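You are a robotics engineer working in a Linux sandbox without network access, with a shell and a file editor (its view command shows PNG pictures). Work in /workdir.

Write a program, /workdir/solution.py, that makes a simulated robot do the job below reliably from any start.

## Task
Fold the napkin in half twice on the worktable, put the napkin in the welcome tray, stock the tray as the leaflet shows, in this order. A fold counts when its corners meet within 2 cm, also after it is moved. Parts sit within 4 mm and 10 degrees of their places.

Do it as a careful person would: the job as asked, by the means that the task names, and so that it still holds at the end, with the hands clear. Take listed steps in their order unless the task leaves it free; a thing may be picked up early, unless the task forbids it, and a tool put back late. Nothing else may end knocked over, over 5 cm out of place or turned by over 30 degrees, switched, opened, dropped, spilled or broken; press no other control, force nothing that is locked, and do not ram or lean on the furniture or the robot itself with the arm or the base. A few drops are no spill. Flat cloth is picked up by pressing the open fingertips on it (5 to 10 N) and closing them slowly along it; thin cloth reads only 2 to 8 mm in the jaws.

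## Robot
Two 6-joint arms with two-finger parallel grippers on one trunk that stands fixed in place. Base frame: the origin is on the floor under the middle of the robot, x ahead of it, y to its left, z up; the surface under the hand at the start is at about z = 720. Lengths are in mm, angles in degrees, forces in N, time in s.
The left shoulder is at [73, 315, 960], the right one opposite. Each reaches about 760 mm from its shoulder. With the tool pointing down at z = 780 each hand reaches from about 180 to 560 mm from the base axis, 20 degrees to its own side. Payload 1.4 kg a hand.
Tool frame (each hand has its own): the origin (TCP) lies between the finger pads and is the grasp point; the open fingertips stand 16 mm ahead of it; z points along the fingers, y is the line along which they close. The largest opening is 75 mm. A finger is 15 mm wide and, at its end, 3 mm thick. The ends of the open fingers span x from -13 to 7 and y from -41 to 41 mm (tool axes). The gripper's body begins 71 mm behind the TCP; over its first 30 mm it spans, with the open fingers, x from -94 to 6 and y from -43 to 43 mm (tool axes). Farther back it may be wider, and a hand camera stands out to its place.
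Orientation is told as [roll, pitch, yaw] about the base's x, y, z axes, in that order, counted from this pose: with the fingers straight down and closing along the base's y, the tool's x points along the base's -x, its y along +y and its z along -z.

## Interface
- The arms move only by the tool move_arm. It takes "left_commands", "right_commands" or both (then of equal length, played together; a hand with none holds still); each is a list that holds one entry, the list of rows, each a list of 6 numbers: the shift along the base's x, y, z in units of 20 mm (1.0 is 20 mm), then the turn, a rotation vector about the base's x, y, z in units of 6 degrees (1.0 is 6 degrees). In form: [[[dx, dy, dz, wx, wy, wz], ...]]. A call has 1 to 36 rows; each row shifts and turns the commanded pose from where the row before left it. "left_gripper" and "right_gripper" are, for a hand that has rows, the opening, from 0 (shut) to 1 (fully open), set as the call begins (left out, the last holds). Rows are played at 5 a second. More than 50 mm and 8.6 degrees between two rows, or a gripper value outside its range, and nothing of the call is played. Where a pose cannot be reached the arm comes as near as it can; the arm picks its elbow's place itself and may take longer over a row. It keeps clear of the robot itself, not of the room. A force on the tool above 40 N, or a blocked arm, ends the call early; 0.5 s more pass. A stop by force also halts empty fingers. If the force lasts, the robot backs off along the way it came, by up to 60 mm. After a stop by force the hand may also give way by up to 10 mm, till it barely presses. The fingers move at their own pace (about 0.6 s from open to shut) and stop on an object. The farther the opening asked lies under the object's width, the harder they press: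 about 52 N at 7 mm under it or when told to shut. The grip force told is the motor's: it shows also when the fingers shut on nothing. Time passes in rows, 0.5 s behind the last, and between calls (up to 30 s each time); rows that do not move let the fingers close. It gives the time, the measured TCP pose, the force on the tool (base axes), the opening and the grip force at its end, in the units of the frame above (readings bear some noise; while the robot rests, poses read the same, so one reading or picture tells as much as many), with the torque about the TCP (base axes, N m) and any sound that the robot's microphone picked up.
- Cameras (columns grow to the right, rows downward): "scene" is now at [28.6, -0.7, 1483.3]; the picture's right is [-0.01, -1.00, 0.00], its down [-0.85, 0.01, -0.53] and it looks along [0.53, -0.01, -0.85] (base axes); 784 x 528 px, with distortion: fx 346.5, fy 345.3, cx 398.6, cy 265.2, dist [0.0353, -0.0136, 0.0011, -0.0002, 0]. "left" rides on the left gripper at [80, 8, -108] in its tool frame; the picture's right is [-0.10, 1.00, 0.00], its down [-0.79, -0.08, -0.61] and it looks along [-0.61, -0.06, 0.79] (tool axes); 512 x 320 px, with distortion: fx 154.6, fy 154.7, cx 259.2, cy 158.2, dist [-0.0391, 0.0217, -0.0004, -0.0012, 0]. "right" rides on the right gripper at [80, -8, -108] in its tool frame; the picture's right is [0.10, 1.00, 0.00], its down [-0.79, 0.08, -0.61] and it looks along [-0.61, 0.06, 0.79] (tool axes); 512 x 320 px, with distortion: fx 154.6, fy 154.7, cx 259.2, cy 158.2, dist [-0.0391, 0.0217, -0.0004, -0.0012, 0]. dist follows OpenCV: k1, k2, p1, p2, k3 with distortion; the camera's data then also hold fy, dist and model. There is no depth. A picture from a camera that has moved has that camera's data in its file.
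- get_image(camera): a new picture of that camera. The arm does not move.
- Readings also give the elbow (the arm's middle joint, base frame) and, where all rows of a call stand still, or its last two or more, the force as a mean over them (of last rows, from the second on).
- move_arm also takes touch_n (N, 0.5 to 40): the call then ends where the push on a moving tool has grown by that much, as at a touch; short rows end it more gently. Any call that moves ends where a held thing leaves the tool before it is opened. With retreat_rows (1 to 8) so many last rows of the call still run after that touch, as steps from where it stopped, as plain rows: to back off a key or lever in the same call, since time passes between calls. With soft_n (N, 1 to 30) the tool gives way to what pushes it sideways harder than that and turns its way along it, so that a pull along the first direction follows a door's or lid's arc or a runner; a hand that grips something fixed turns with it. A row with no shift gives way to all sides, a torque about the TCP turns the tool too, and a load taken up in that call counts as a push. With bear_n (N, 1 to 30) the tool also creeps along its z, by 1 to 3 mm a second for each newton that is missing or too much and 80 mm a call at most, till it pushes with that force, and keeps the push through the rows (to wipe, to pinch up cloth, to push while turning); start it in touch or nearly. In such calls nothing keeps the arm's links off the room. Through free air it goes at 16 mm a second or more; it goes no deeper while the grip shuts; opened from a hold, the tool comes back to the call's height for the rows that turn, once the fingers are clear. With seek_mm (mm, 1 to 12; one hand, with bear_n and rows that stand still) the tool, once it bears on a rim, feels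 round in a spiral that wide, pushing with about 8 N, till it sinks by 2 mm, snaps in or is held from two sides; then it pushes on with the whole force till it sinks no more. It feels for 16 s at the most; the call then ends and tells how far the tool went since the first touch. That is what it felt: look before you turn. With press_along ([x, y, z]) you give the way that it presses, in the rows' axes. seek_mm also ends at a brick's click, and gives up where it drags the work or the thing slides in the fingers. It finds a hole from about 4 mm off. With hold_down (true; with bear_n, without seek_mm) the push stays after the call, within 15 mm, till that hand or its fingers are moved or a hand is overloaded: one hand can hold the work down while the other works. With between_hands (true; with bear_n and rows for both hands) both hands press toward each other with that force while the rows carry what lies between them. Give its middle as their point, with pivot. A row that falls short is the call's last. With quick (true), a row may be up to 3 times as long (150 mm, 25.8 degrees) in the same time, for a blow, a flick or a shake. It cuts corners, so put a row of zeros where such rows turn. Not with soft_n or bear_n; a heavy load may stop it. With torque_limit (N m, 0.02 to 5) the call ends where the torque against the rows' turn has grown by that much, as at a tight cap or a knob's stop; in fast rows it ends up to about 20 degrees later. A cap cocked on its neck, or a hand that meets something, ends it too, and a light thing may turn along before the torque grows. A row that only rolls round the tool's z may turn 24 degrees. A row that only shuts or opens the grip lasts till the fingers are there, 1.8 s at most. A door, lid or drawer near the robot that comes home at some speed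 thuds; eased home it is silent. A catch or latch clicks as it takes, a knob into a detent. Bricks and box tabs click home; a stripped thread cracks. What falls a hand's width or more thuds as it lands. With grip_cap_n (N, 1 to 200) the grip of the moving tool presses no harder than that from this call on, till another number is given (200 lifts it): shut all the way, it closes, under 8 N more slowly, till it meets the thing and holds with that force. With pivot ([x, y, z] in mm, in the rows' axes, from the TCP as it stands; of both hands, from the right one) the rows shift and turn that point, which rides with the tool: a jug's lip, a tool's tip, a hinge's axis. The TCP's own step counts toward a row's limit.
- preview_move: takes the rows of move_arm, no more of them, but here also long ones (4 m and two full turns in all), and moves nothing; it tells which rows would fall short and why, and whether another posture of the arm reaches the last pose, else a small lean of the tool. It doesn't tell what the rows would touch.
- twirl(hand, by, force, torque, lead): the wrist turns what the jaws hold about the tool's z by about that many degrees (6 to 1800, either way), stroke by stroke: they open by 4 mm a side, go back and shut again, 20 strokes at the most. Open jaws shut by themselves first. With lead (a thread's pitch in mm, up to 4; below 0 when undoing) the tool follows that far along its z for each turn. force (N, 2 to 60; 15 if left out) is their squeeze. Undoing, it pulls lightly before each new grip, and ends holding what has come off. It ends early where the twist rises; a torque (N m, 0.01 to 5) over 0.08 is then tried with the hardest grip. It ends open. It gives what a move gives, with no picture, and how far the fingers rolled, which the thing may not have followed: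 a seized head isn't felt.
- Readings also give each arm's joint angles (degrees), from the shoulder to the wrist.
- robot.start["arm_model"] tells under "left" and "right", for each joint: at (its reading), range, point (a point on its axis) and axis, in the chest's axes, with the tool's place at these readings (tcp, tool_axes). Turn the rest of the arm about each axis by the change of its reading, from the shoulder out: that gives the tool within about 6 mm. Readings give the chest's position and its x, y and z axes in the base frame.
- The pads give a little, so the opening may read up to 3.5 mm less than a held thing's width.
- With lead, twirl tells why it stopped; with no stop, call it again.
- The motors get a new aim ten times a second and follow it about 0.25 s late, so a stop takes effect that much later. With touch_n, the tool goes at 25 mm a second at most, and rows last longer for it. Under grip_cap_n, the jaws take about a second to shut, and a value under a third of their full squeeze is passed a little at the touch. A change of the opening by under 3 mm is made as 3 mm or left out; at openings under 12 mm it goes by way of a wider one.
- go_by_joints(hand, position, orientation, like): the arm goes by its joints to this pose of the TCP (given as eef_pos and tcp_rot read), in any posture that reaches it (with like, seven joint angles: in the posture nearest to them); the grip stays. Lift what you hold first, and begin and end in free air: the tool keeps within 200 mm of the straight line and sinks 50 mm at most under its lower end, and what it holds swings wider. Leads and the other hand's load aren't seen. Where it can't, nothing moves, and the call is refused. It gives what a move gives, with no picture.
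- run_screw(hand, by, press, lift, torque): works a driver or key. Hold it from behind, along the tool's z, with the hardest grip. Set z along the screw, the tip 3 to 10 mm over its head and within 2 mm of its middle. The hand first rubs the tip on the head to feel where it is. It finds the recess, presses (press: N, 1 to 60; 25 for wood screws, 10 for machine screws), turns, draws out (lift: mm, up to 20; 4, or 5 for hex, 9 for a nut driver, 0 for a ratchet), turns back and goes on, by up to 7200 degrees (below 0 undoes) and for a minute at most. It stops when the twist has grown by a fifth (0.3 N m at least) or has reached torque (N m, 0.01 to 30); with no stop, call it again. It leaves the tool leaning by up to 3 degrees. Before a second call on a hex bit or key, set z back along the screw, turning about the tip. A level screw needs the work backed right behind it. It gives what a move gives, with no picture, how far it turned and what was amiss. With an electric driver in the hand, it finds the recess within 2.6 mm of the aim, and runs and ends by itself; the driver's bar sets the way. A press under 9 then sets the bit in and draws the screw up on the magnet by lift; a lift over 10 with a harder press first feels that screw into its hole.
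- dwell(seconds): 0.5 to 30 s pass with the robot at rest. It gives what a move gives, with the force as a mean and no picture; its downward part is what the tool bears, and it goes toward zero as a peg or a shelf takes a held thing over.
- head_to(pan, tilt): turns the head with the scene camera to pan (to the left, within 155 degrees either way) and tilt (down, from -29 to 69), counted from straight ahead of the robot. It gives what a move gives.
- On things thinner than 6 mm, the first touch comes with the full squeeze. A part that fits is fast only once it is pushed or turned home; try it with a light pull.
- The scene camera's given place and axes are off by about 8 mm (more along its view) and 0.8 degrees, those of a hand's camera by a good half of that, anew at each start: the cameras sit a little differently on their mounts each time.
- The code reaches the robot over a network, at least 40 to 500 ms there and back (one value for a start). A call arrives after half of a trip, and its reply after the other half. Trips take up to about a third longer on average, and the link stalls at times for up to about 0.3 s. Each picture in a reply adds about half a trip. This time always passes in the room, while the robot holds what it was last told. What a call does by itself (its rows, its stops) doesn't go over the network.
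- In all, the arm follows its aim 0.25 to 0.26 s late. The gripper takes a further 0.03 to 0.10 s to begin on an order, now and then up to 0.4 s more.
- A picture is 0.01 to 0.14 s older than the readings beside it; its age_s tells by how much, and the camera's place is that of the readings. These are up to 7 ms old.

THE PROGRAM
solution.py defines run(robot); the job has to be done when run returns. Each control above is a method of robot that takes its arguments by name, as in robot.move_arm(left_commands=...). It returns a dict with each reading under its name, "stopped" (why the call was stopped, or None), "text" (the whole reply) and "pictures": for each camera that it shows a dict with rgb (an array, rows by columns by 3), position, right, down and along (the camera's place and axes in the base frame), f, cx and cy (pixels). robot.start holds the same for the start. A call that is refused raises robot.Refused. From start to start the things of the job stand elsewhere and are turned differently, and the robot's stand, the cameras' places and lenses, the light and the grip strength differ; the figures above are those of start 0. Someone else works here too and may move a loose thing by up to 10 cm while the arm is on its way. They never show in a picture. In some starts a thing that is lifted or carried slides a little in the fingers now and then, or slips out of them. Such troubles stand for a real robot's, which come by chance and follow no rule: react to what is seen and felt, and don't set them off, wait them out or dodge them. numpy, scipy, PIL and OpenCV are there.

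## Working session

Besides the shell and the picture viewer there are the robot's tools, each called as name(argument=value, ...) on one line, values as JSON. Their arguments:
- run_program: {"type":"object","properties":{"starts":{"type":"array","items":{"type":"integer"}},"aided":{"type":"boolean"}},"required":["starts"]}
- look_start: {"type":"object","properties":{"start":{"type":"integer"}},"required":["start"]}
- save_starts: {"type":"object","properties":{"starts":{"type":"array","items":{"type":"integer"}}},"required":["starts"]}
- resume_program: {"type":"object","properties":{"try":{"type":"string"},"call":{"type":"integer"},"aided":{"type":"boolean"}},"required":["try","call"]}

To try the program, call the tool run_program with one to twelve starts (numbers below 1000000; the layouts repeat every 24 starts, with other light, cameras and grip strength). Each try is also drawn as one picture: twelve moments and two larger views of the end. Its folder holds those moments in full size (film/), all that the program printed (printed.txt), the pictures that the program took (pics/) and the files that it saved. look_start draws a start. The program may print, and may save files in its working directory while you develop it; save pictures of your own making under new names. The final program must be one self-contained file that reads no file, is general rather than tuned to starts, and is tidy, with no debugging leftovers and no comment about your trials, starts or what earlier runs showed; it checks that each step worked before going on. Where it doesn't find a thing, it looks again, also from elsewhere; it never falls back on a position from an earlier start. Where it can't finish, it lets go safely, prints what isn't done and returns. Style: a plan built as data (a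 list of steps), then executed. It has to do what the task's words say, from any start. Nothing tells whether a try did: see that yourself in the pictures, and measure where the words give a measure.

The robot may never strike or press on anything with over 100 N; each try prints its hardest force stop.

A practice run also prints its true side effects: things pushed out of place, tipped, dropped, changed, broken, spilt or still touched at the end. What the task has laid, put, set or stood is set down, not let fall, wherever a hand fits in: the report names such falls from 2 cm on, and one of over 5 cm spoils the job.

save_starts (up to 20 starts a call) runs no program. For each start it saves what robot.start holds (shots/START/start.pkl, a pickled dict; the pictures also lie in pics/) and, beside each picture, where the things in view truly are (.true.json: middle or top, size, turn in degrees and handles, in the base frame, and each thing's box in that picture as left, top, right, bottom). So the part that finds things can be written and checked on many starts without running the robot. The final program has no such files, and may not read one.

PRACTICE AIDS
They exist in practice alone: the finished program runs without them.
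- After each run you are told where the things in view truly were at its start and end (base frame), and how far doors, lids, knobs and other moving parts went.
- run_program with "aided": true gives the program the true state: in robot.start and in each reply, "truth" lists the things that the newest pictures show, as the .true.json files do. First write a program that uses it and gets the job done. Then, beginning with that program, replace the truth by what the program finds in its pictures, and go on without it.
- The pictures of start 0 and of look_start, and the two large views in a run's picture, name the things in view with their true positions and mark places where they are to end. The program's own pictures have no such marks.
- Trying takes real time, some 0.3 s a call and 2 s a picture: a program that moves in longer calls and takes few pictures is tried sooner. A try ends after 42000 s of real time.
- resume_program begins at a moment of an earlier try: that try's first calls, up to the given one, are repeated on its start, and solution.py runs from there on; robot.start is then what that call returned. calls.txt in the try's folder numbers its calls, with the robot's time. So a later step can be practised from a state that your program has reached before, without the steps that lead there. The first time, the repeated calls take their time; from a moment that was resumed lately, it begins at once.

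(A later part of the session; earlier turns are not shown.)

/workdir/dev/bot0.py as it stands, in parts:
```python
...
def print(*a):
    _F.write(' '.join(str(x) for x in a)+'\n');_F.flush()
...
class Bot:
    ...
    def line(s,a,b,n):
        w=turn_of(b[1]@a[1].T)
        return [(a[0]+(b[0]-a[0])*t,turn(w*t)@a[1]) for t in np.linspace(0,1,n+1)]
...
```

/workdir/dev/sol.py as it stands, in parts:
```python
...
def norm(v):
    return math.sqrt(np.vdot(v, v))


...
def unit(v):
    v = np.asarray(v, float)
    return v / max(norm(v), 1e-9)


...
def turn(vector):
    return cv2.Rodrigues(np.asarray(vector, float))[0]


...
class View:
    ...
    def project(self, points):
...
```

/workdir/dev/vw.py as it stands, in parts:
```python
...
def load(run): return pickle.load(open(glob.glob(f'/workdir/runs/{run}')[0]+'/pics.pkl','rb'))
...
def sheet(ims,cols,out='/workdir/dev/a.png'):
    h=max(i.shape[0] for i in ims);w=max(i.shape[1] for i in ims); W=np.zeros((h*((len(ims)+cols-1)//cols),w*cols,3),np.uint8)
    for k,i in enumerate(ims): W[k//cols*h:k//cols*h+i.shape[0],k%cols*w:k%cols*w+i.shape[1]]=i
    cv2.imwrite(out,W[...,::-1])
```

```bash
cd /workdir/dev; head -c 3500 truth.txt; echo; cat vw.py; ls ../runs/040_start192; ls ../shots/0 ../shots/0/pics
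```

```text
--- 0
  napkin [457.0, 40.0, 742.0] 780.0 0.2 [[462.0, 38.0, 720.0], [503.0, -40.0, 725.0], [401.0, 6.0, 721.0], [464.0, 132.0, 721.0]]
   worktable [660, -5, 720] [1230, 800] -90 
   welcome tray [536, -276, 726] [212, 214] 166 
   welcome tray [521, -337, 734] [228, 356, 28] 166 0
   schnapps flask [333, 363, 790] [40, 40, 122] -149 0
   cranberry jam jar [661, 262, 740] [40, 40, 48] -86 90
   apricot jam jar [267, 301, 740] [40, 40, 48] 87 90
   little honey jar [602, 360, 753] [40, 40, 48] -122 0
   pewter cup [539, 404, 751] [36, 35, 44] 52 0
   pewter cup [424, 365, 751] [36, 35, 44] -92 0
   souvenir cow bell [422, 285, 757] [32, 32, 56] -92 0
   wooden heart [410, 481, 730] [38, 22, 60] 179 99
   pantry board [463, 324, 724] [170, 300, 9] -92 0
--- 1
  napkin [457.0, -60.0, 742.0] 780.0 0.2 [[462.0, -62.0, 720.0], [503.0, -140.0, 725.0], [401.0, -94.0, 721.0], [464.0, 32.0, 721.0]]
   worktable [660, -105, 720] [1230, 800] -90 
   welcome tray [431, -384, 726] [212, 214] -90 
   welcome tray [494, -384, 734] [228, 356, 28] -90 0
   schnapps flask [609, 392, 740] [40, 40, 122] 180 90
   cranberry jam jar [654, 196, 740] [40, 40, 48] 95 90
   apricot jam jar [322, 159, 753] [40, 40, 48] 1 0
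   little honey jar [534, 312, 753] [40, 40, 48] -153 0
   pewter cup [360, 285, 751] [36, 35, 44] 122 0
   pewter cup [420, 270, 751] [36, 35, 44] -90 0
   souvenir cow bell [420, 190, 757] [32, 32, 56] -90 0
   wooden heart [369, 155, 759] [38, 22, 60] 92 0
   pantry board [460, 230, 724] [170, 300, 9] -90 0
--- 2
  napkin [507.0, 90.0, 742.0] 780.0 0.2 [[512.0, 88.0, 720.0], [553.0, 10.0, 725.0], [451.0, 56.0, 721.0], [514.0, 182.0, 721.0]]
   worktable [710, 45, 720] [1230, 800] -90 
   welcome tray [589, -256, 726] [212, 214] 158 
   welcome tray [565, -314, 734] [228, 356, 28] 158 0
   schnapps flask [622, 447, 790] [40, 40, 122] -78 0
   cranberry jam jar [638, 369, 753] [40, 40, 48] -78 0
   apricot jam jar [387, 305, 753] [40, 40, 48] -1 0
   little honey jar [565, 354, 753] [40, 40, 48] -78 0
   pewter cup [501, 464, 751] [36, 35, 44] 85 0
   pewter cup [429, 436, 751] [36, 35, 44] -13 0
   souvenir cow bell [446, 292, 757] [32, 32, 56] 97 0
   wooden heart [394, 359, 759] [38, 22, 60] -172 0
   pantry board [522, 386, 724] [170, 300, 9] -78 0
--- 3
  napkin [457.0, 40.0, 742.0] 780.0 0.2 [[462.0, 38.0, 720.0], [503.0, -40.0, 725.0], [401.0, 6.0, 721.0], [464.0, 132.0, 721.0]]
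   worktable [660, -5, 720] [1230, 800] -90 
   welcome tray [536, -342, 726] [212, 214] 124 
   welcome tray [484, -378, 734] [228, 356, 28] 124 0
   schnapps flask [494, 492, 740] [40, 40, 122] -1 90
   cranberry jam jar [652, 255, 740] [40, 40, 48] 93 90
   apricot jam jar [351, 200, 740] [40, 40, 48] 1 90
   little honey jar [495, 290, 753] [40, 40, 48] -90 0
   pewter cup [495, 370, 751] [36, 35, 44] -90 0
   pewter cup [367, 412, 751] [36, 35, 44] 123 0
   souvenir cow bell [420, 290, 757] [32, 32, 56] -90 0
   wooden heart [280, 363, 730] [38, 22, 60] 129 99
   pantry board [460, 330, 724] [170, 300, 9] -90 0
--- 4
  napkin [507.0, -60.0, 742.0] 780.0 0.2 [[512.0, -62.0, 720.0], [553.0, -140.0, 725.0], [451.0, -94.0, 721.0], [514.0, 32.0, 721.0]]
   worktable [710, -105, 720] [1230, 800] -90 
   welcome tray [546, -400, 726] [212, 214] 156 
   welcome tray [520, -457, 734] [228, 356, 28] 156 0
   schnapps flask [651, 252, 790] [40, 40, 122] -50 0
   cranberry jam jar [388, 215, 753] [40, 40, 48] 89 0
   apricot jam jar [316, 316, 740] [40, 40, 48] -93 90

import sys,pickle,glob; sys.path.insert(0,'/workdir/dev')
from sol import *
def load(run): return pickle.load(open(glob.glob(f'/workdir/runs/{run}')[0]+'/pics.pkl','rb'))
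def tr(p,name):
    T=[t for t in p['truth'] or [] if t['name']==name and 'centre' in t]; return T[0] if T else None
def top(p,c,half=200,res=1.0,z=722,label='',mark=True):
    s=np.arange(half,-half,-res); x,y=np.meshgrid(c[0]+s,c[1]+s,indexing='ij'); v=p['view']
    P=np.stack([x,y,np.full(x.shape,z)],-1); uv=v.project(P)
    im=cv2.remap(v.rgb,uv[...,0].astype('f4'),uv[...,1].astype('f4'),cv2.INTER_CUBIC)
    t=tr(p,'napkin')
    if t and mark:
        for i,k in enumerate(t['own_corners']):
            k=v.p+(np.array(k)-v.p)*(z-v.p[2])/(k[2]-v.p[2]); q=(int((c[1]+half-k[1])/res),int((c[0]+half-k[0])/res))
            cv2.circle(im,q,3,(0,0,255),-1); cv2.putText(im,str(i),(q[0]+5,q[1]),0,.5,(0,0,255),1)
    cv2.putText(im,label,(3,14),0,.5,(0,90,0),2); return im
def sheet(ims,cols,out='/workdir/dev/a.png'):
    h=max(i.shape[0] for i in ims);w=max(i.shape[1] for i in ims); W=np.zeros((h*((len(ims)+cols-1)//cols),w*cols,3),np.uint8)
    for k,i in enumerate(ims): W[k//cols*h:k//cols*h+i.shape[0],k%cols*w:k%cols*w+i.shape[1]]=i
    cv2.imwrite(out,W[...,::-1])
calls.txt
film.png
half120.pkl
log.txt
pics
pics.pkl
printed.txt
solution.py
../shots/0:
pics
start.pkl

../shots/0/pics:
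000_left.json
000_left.png
000_left.true.json
000_right.json
000_right.png
000_right.true.json
000_scene.json
000_scene.png
000_scene.true.json
```

View /workdir/start0/pics/000_scene.png

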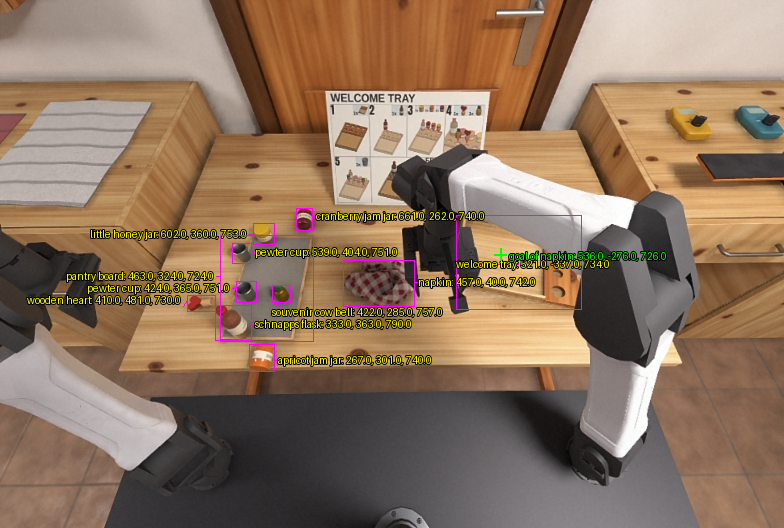

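```bash
cd /workdir/dev; cat > t82.py <<'E'
from vw import *
P=load('040_start192')
for i,p in enumerate(P):
    print(i,p['tag'],p.get('about'),p['view'].p.round(), round(p.get('fit',0),2))
t=[p for p in P if p['tag']=='scene'][0]
for x in t['truth']: print({k:v for k,v in x.items() if k not in('box',)})
E
python t82.py | cut -c1-330 | head -90; cat t44.py
```

```text
0 left None [ 310.  214. 1023.] 0.89
1 right None [ 304. -133. 1019.] 0.82
2 left None [ 342.  168. 1020.] 0.88
3 right None [ 337.  -87. 1009.] 0.85
4 left None [286. 149. 931.] 0.87
5 right None [281. -69. 926.] 0.88
6 left cranberry jam jar [523. 298. 886.] 0.89
7 left souvenir cow bell [309. 299. 934.] 0.9
8 left apricot jam jar [184. 335. 960.] 0.87
9 left little honey jar [485. 321. 916.] 0.87
10 left schnapps flask [249. 290. 981.] 0.82
11 left pewter cup [351. 405. 928.] 0.87
12 left pewter cup [435. 402. 935.] 0.89
13 left wooden heart [373. 397. 927.] 0.86
14 right tray [ 443. -418.  917.] 0.68
15 right tray [ 319. -417.  918.] 0.74
16 right tray [ 395. -300.  919.] 0.82
17 scene survey [  35.   -3. 1479.] 0
18 pan survey [  25.   41. 1491.] 0
19 pan survey [  21.  -47. 1491.] 0
20 scene None [  35.   -8. 1479.] 0
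21 left None [425.  80. 910.] 0.85
22 right None [ 408. -140.  838.] 0.85
23 scene None [  35.   -8. 1479.] 0
24 left None [409. 267. 923.] 0.82
25 right None [ 329. -111.  916.] 0.79
26 scene None [  35.   -8. 1479.] 0
27 left None [408. 288. 909.] 0.93
28 right None [ 445. -120.  908.] 0.88
29 hang None [  35.   -8. 1479.] 0
30 hdown None [ 575. -163.  838.] 0
31 scene None [  35.   -8. 1479.] 0
32 right None [ 339. -158.  837.] 0.35
33 left None [548. 171. 845.] 0.73
34 htent None [545. 162. 780.] 0
35 hang None [  35.   -8. 1479.] 0
36 hdown None [ 317. -176.  776.] 0
37 scene None [  35.   -8. 1479.] 0
38 scene None [  35.   -8. 1479.] 0
39 left None [375.   9. 920.] 0.76
40 scene None [  35.   -8. 1479.] 0
41 left None [461. 142. 910.] 0.81
42 right None [522. -89. 832.] 0.63
43 scene None [  35.   -8. 1479.] 0
44 left None [558. 154. 850.] 0.63
45 right None [ 602. -214.  862.] 0.65
46 scene None [  35.   -8. 1479.] 0
47 left None [575. 194. 871.] 0.66
48 right None [311. -78. 918.] 0.79
49 scene None [  35.   -8. 1479.] 0
50 left None [295. 113. 916.] 0.79
51 right None [354.   6. 914.] 0.76
52 scene None [  35.   -8. 1479.] 0
53 left None [529.  60. 836.] 0.88
54 right None [266. -84. 857.] 0.91
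55 scene None [  35.   -8. 1479.] 0
56 left None [496. 291. 917.] 0.82
57 right None [324. -57. 918.] 0.75
58 scene None [  35.   -8. 1479.] 0
59 left None [450.  40. 873.] 0.89
60 right None [ 239. -144.  890.] 0.76
61 scene None [  35.   -8. 1479.] 0
62 left None [260. 225. 893.] 0.84
63 right None [461.  20. 838.] 0.84
{'name': 'napkin', 'centre': [457.0, 40.0, 742.0], 'corners': [[454.0, 139.0, 728.0], [414.0, -21.0, 762.0], [503.0, -40.0, 725.0], [512.0, 93.0, 746.0]], 'top_z': 780.0, 'own_corners': [[462.0, 38.0, 720.0], [503.0, -40.0, 725.0], [401.0, 6.0, 721.0], [464.0, 132.0, 721.0]], 'lies_open': 0.2}
{'name': 'worktable', 'top': [660.0, -5.0, 720.0], 'size': [1230.0, 800.0], 'yaw': -90.0}
{'name': 'welcome tray', 'top': [536.0, -276.0, 726.0], 'size': [212.0, 214.0], 'yaw': 166.0}
{'name': 'welcome tray', 'centre': [521.0, -337.0, 734.0], 'size': [228.0, 356.0, 28.0], 'yaw': 166.0, 'tilt': 0, 'foot_top_z': [720.0, 748.0]}
{'name': 'schnapps flask', 'centre': [333.0, 363.0, 790.0], 'size': [40.0, 40.0, 122.0], 'yaw': -149.0, 'tilt': 0, 'foot_top_z': [729.0, 851.0]}
{'name': 'cranberry jam jar', 'centre': [661.0, 262.0, 740.0], 'size': [40.0, 40.0, 48.0], 'yaw': -86.0, 'tilt': 90, 'foot_top_z': [717.0, 763.0]}
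{'name': 'apricot jam jar', 'centre': [267.0, 301.0, 740.0], 'size': [40.0, 40.0, 48.0], 'yaw': 87.0, 'tilt': 90, 'foot_top_z': [717.0, 763.0]}
{'name': 'little honey jar', 'centre': [602.0, 360.0, 753.0], 'size': [40.0, 40.0, 48.0], 'yaw': -122.0, 'tilt': 0, 'foot_top_z': [729.0, 777.0]}
{'name': 'pewter cup', 'centre': [539.0, 404.0, 751.0], 'size': [36.0, 35.0, 44.0], 'yaw': 52.0, 'tilt': 0, 'foot_top_z': [729.0, 773.0]}
{'name': 'pewter cup', 'centre': [424.0, 365.0, 751.0], 'size': [36.0, 35.0, 44.0], 'yaw': -92.0, 'tilt': 0, 'foot_top_z': [729.0, 773.0]}
{'name': 'souvenir cow bell', 'centre': [422.0, 285.0, 757.0], 'size': [32.0, 32.0, 56.0], 'yaw': -92.0, 'tilt': 0, 'foot_top_z': [729.0, 785.0]}
{'name': 'wooden heart', 'centre': [410.0, 481.0, 730.0], 'size': [38.0, 22.0, 60.0], 'yaw': 179.0, 'tilt': 99, 'foot_top_z': [714.0, 745.0]}
from vw import *
ims=[]
for r in sys.argv[2:]:
  for p in load(f'040_start{r}'):
    a=p.get('about')
    if not a or a=='survey': continue
    if (a=='tray')!=(sys.argv[1]=='tray'): continue
    if a=='tray': ims.append(p['view'].rgb); continue
    T=[t for t in p['truth'] if t['name']==a and 'centre' in t]
    if not T: continue
    t=min(T,key=lambda t:norm(np.array(t['centre'])-p['pose'][0])); u=p['view'].project(np.array(t['centre']))
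    im=cv2.getRectSubPix(p['view'].rgb,(90,90),(float(u[0]),float(u[1]))); im=cv2.resize(im,(190,190),interpolation=cv2.INTER_CUBIC)
    cv2.putText(im,f"{r} {norm(p['view'].p-t['centre']):.0f}",(2,11),0,.4,(0,60,0),1); ims.append(im)
print(len(ims)); sheet(ims,3 if sys.argv[1]=='tray' else 8)
```

```bash
cd /workdir/dev; python t44.py parts 192 193 195 196 197; cp a.png b.png; cat > t83.py <<'E'
from vw import *
ims=[]
for r in [192,193,195,196,197,202]:
    p=[p for p in load(f'040_start{r}') if p['tag']=='scene' and p.get('about')=='survey'][0]
    im=p['view'].rgb[130:400,110:680]; ims.append(cv2.resize(im,None,fx=1.35,fy=1.35,interpolation=cv2.INTER_CUBIC))
sheet(ims,2)
E
python t83.py
```

```text
40
```

View /workdir/dev/b.png

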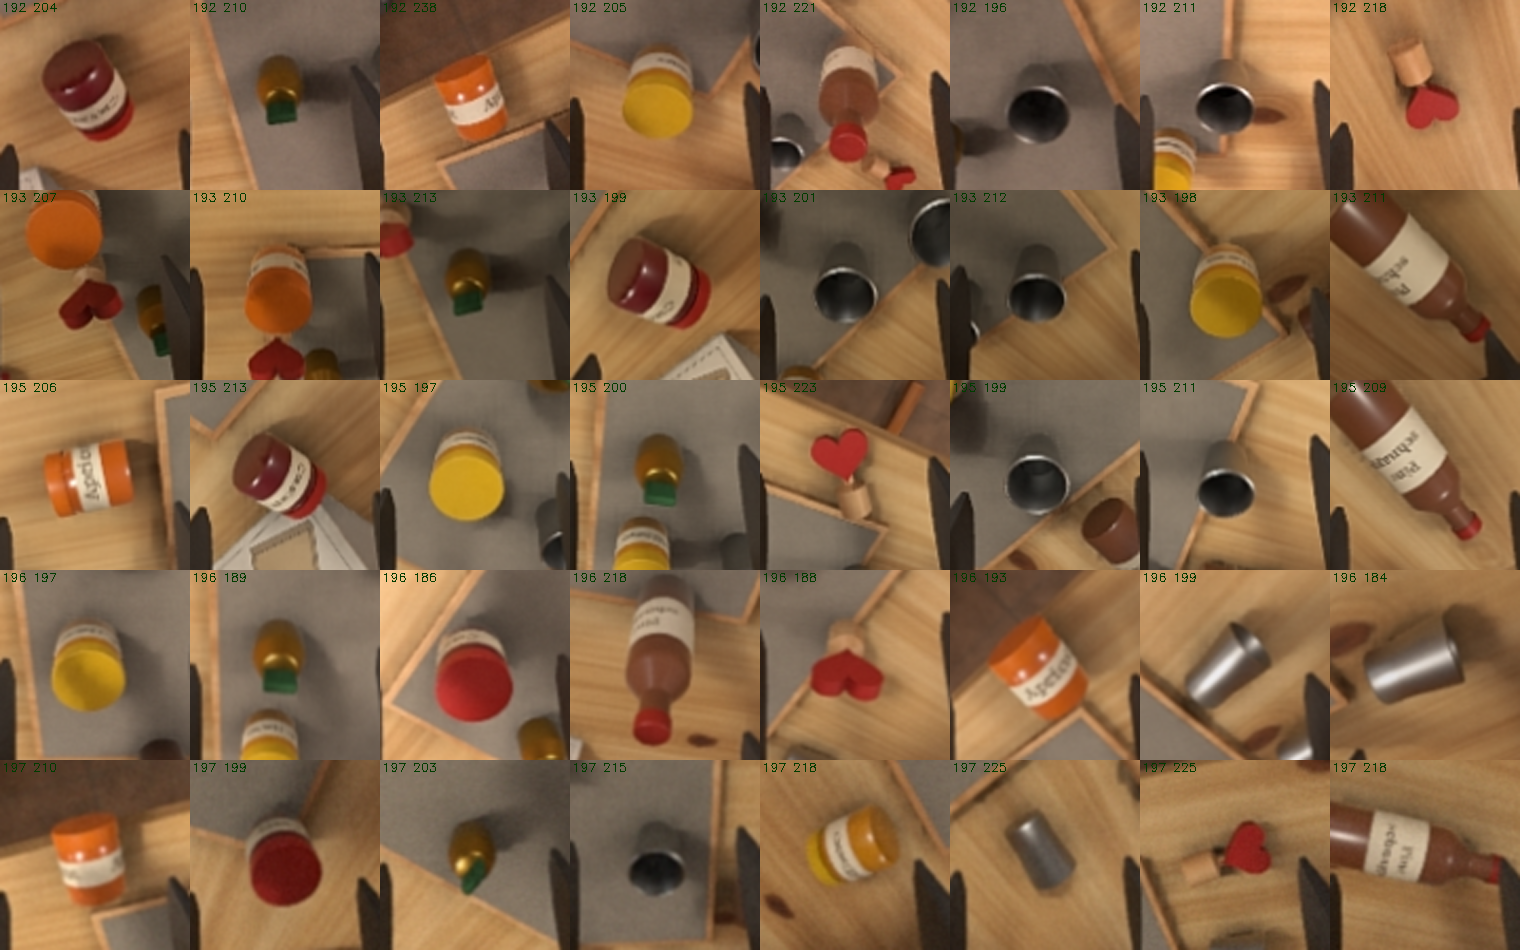

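View /workdir/dev/a.png

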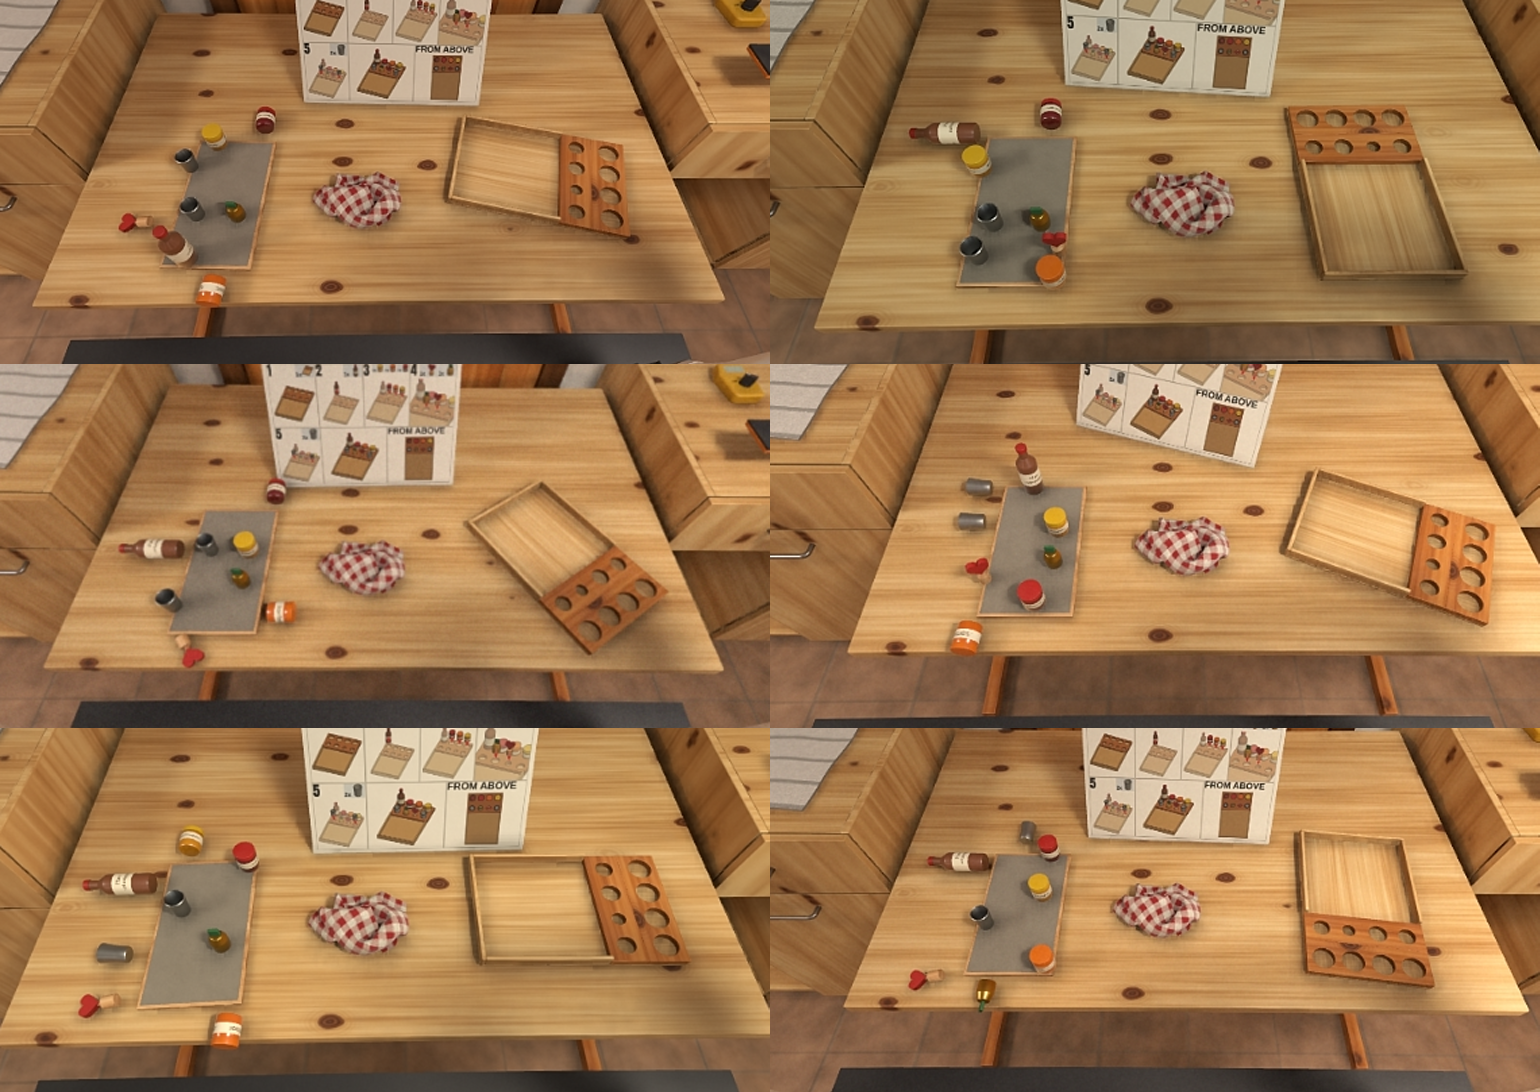

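```bash
cd /workdir; ls dev/*.png | head -30; cd dev; cat > t84.py <<'E'
from vw import *
import json
ims=[]
for r in [192,196,207,210]:
    p=[p for p in load(f'040_start{r}') if p['tag']=='scene' and p.get('about')=='survey'][0]
    t=[t for t in p['truth'] if 'leaflet' in t['name']]
    print(t)
    im=p['view'].rgb[85:225,310:510]; ims.append(cv2.resize(im,None,fx=3.8,fy=3.8,interpolation=cv2.INTER_CUBIC))
sheet(ims,2)
E
python t84.py | cut -c1-300
```

```text
dev/a.png
dev/b.png
dev/m0.png
dev/m1.png
dev/m2.png
dev/m3.png
[]
[]
[]
[]
```

View /workdir/dev/a.png

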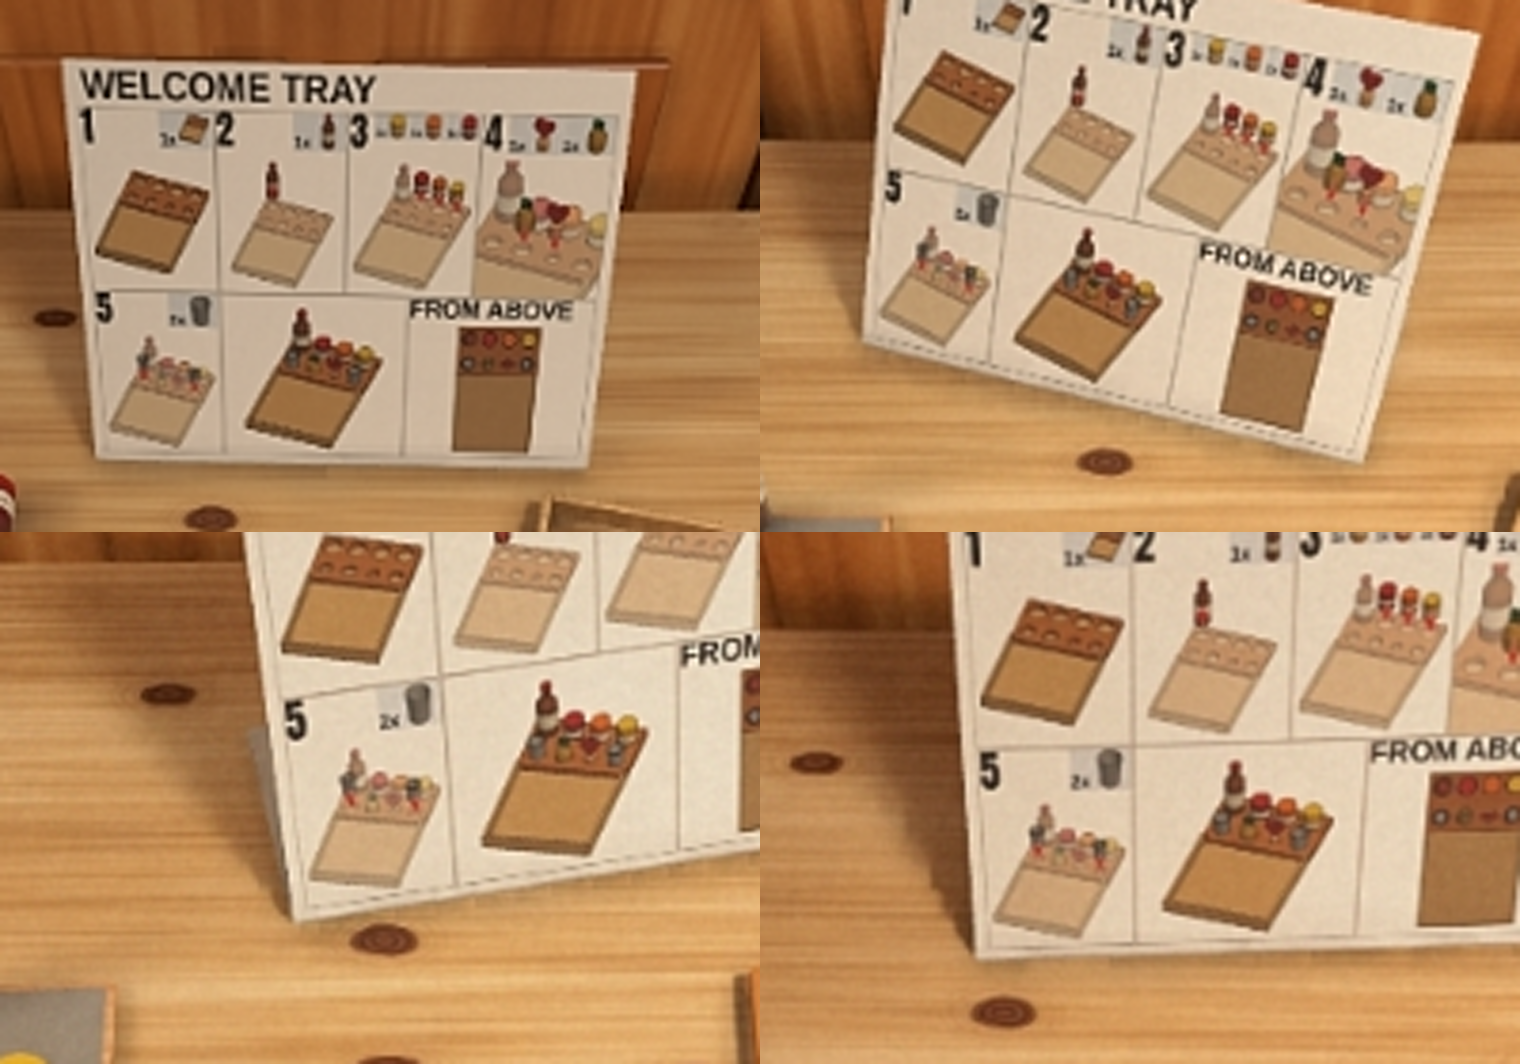

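```bash
cd /workdir/dev; cat t47.py; grep -E " (86|90|9[0-9]|10[0-9]|7[0-9]|8[0-9])$" truth.txt | grep -v worktable| awk '{print $1,$2,$(NF-5),$NF}' | sort | uniq -c | sort -rn | head -20
```

```text
from vw import *
ims={}
for r in sorted(glob.glob('/workdir/runs/040_*')):
  for p in load(r.split('/')[-1]):
    a=p.get('about')
    if not a or a in('survey','tray'): continue
    T=[t for t in p['truth'] if t['name']==a and 'centre' in t]
    if not T: continue
    t=min(T,key=lambda t:norm(np.array(t['centre'])-p['pose'][0])); v=p['view']; c=np.array(t['centre'])
    if t['tilt']<45: continue
    print(r[-3:],a,t['centre'],t['yaw'],t['tilt'],t['foot_top_z'],round(p['fit'],2))
    s=np.arange(-70,70,.5) ; x,y=np.meshgrid(-s,-s,indexing='ij')
    im=cv2.remap(v.rgb,*v.project(c+np.stack([x,y,0*x],-1)).astype('f4').transpose(2,0,1),cv2.INTER_CUBIC)
    cv2.putText(im,f"{r[-3:]} y{t['yaw']:.0f} t{t['tilt']}",(2,11),0,.4,(0,60,0),1); cv2.circle(im,(140,140),2,(0,0,255),-1)
    ims.setdefault(a.split()[-1],[]).append(cv2.resize(im,(215,215),interpolation=cv2.INTER_AREA))
sheet([i for k in sorted(ims) for i in ims[k][:7]][:28],7)
     13 schnapps flask 740] 90
     11 cranberry jam 740] 90
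      9 pewter cup 736] 86
      7 wooden heart 730] 99
      6 apricot jam 740] 90
      3 souvenir cow 736] 90
      2 little honey 739] 93
      1 wooden heart 735] 81
      1 wooden heart 729] 100
      1 pewter cup 736] 87
      1 little honey 740] 90
      1 apricot jam 739] 93
```

```bash
cd /workdir/dev; cat > t85.py <<'E'
from vw import *
ims={}
for r in sorted(glob.glob('/workdir/runs/040_*')):
  for p in load(r.split('/')[-1]):
    a=p.get('about')
    if not a or a in('survey','tray'): continue
    T=[t for t in p['truth'] if t['name']==a and 'centre' in t]
    if not T: continue
    t=min(T,key=lambda t:norm(np.array(t['centre'])-p['pose'][0])); v=p['view']; c=np.array(t['centre'])
    if t['tilt']<45: continue
    H=70 if 'flask' in a else 35
    s=np.linspace(-H,H,300); x,y=np.meshgrid(-s,-s,indexing='ij'); A=turn(np.radians(t['yaw'])*Z)
    im=cv2.remap(v.rgb,*v.project(c+np.stack([x,y,0*x],-1)@A.T).astype('f4').transpose(2,0,1),cv2.INTER_CUBIC)
    for k in range(-60,61,10):
        q=int(149.5+k*149.5/H); cv2.line(im,(q,146),(q,153),(0,0,255)); cv2.line(im,(146,q),(153,q),(0,0,255))
    d=A.T@unit(v.p-c)
    cv2.putText(im,f"{r[-3:]} t{t['tilt']} v{d.round(2)}",(2,11),0,.4,(0,60,0),1)
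    ims.setdefault(a,[]).append((-d[2],im))
L=[]
for k in sorted(ims): L+=[i for _,i in sorted(ims[k],key=lambda e:e[0])[:(3 if 'heart' in k or 'bell' in k else 2)]]
sheet(L[:15],5)
E
python t85.py
```

```text
(no output)
```

View /workdir/dev/a.png

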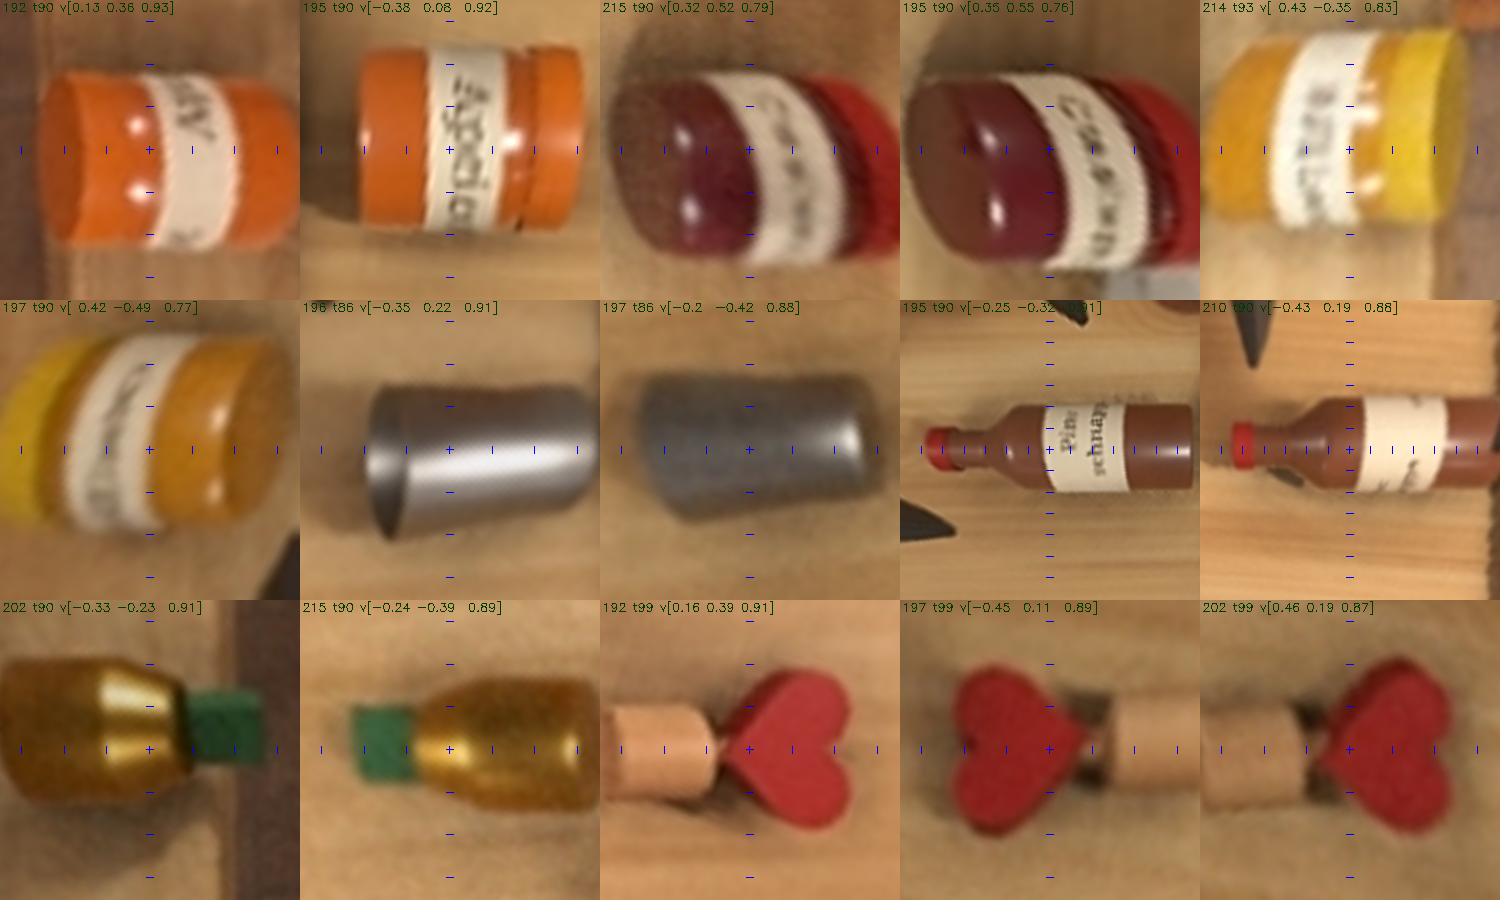

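```bash
cd /workdir/dev; sed -n 1,60p src/g_cloth.py | cut -c1-200; grep -n "def find_cloth" -A32 src/g_cloth.py; python - <<'E'
import json,glob
for n in range(24):
    T=json.load(open(f'/workdir/shots/{n}/pics/000_scene.true.json')); T=T if isinstance(T,list) else T['things']
    L=[t for t in T if 'leaf' in t['name']]
    if L: print(n,{k:v for k,v in L[0].items()})
E
```

```text
# ---------------------------------------------------------------- seeing the napkin

NAPKIN = 288.0
CHECK = 27.0


@dataclass
class Bend:
    """A convex bend of an outline: its point, the ways along the outline from it, and its angle."""
    point: np.ndarray
    ahead: np.ndarray
    behind: np.ndarray
    angle: float
    index: int

    @property
    def inward(self):
        return heading(bearing(self.ahead) + self.angle / 2)

    @property
    def hold(self):
        """Where to pinch it, and the hand's yaw."""
        inset = np.clip(19 / np.tan(np.radians(self.angle / 2)), 15, 38)
        return self.point + inset * self.inward, bearing(self.inward)


@dataclass
class Cloth:
    """The napkin's outline on the table, counter-clockwise, a point every two millimetres.

    `weave` holds, for each point, four times the direction of the checks beside it as a complex number.
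    """
    outline: np.ndarray
    weave: np.ndarray
    mask: np.ndarray
    points: np.ndarray = None
    redness: np.ndarray = None

    def phase(self, point, across):
        """How far a point lies beyond the middle of the nearest red stripe, counted along `across`."""
        d = self.points - point
        weights = np.exp(-(d @ across / 20) ** 2 / 2 - (d @ np.cross(Z, across) / 25) ** 2 / 2)
        return -np.angle((weights * self.redness) @ np.exp(2j * np.pi * (d @ across) / CHECK)) * CHECK / (2 * np.pi)

    def on_border(self, points, across):
        """The points moved along `across` onto the nearest border between a red and a white stripe."""
        phases = np.array([self.phase(point, across) for point in points])
        border = np.sign(np.sin(2 * np.pi * phases / CHECK).sum()) * CHECK / 4
        return [point + wrap(border - phase, CHECK) * across for point, phase in zip(points, phases)]

    @property
    def area(self):
        return cv2.contourArea(self.outline[:, :2].astype(np.float32))

    @property
    def middle(self):
        m = cv2.moments(self.outline[:, :2].astype(np.float32))
        return np.array([m['m10'] / m['m00'], m['m01'] / m['m00'], TABLE_Z])

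    def corners(self):
127:def find_cloth(view, table, ignored, height=TABLE_Z + 3):
128-    """The largest patch of red and white checks on the table, outside the `ignored` cells."""
129-    points = table.points + (height - TABLE_Z) * Z
130-    uv = view.project(points)
131-    L = logs(sample(view.rgb.astype(np.float32), uv))
132-    red, yellow = blur(L[..., 0] - L[..., 1], 0.5), blur(L[..., 1] - L[..., 2], 0.6)
133-    wood = table.known & view.shows(uv)
134-    paler = np.median(yellow[wood]) - yellow
135-    pale = (paler > 0.165) & (L.max(-1) > 3.7) & view.shows(uv) & ~ignored
136-    checks = shrink(pale & (red > np.median(red[wood]) + 0.3), 1)
137-    count, labels, stats, _ = cv2.connectedComponentsWithStats(shrink(grow(pale & grow(checks, 15), 1), 2).astype(np.uint8))
138-    if count < 2 or stats[1:, 4].max() * CELL ** 2 < 6000:
139-        raise Trouble('the napkin is not seen')
140-    core = ndimage.binary_fill_holes(grow(labels == 1 + stats[1:, 4].argmax(), 2) & pale)
141-    around = grow(core, 12) & ~grow(core, 6) & wood
142-    white = shrink(core, 1) & (red < local_mean(red, shrink(core, 1), 6))
143-    level = local_mean(yellow, around, 8)
144-    share = (level - yellow) / np.maximum(level - local_mean(yellow, white, 6), 0.1)
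145-    mask = ndimage.binary_fill_holes(shrink(core, 2) | grow(core, 5) & (share > 0.5) & ~ignored)
146-    mask = grow(shrink(mask, 1), 1)
147-    fine = cv2.resize(blur(mask, 0.8), None, fx=2, fy=2) > 0.5
148-    contour = max(cv2.findContours(fine.astype(np.uint8), cv2.RETR_EXTERNAL, cv2.CHAIN_APPROX_NONE)[0], key=len)[:, 0]
149-    line = table.low + (contour[:, ::-1] - 0.5) * CELL / 2
150-    line = ndimage.gaussian_filter1d(line, 1.5, axis=0, mode='wrap')
151-    if cv2.contourArea(line.astype(np.float32), True) < 0:
152-        line = line[::-1]
153-    marks = np.r_[0, np.cumsum(np.linalg.norm(np.diff(line, axis=0), axis=1))]
154-    line = resampled(line, marks, np.arange(0, marks[-1], 2))
155-    cells = tuple(np.clip((line - table.low) / CELL, 0, np.array(mask.shape) - 1).astype(int).T)
156-    inner = shrink(mask, 1)
157-    pattern = (red - local_mean(red, inner, 5)) * inner
158-    ways, power = np.arange(0, 180, 15), []
159-    for way in ways:
5 {'name': 'welcome tray leaflet', 'centre': [721.0, -66.0, 853.0], 'size': [420.0, 193.0, 265.0], 'yaw': -89.0, 'tilt': 0, 'foot_top_z': [720.0, 985.0], 'box': [334, 149, 497, 263]}
16 {'name': 'welcome tray leaflet', 'centre': [719.0, 55.0, 853.0], 'size': [420.0, 193.0, 265.0], 'yaw': -87.0, 'tilt': 0, 'foot_top_z': [720.0, 985.0], 'box': [277, 60, 466, 194]}
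```

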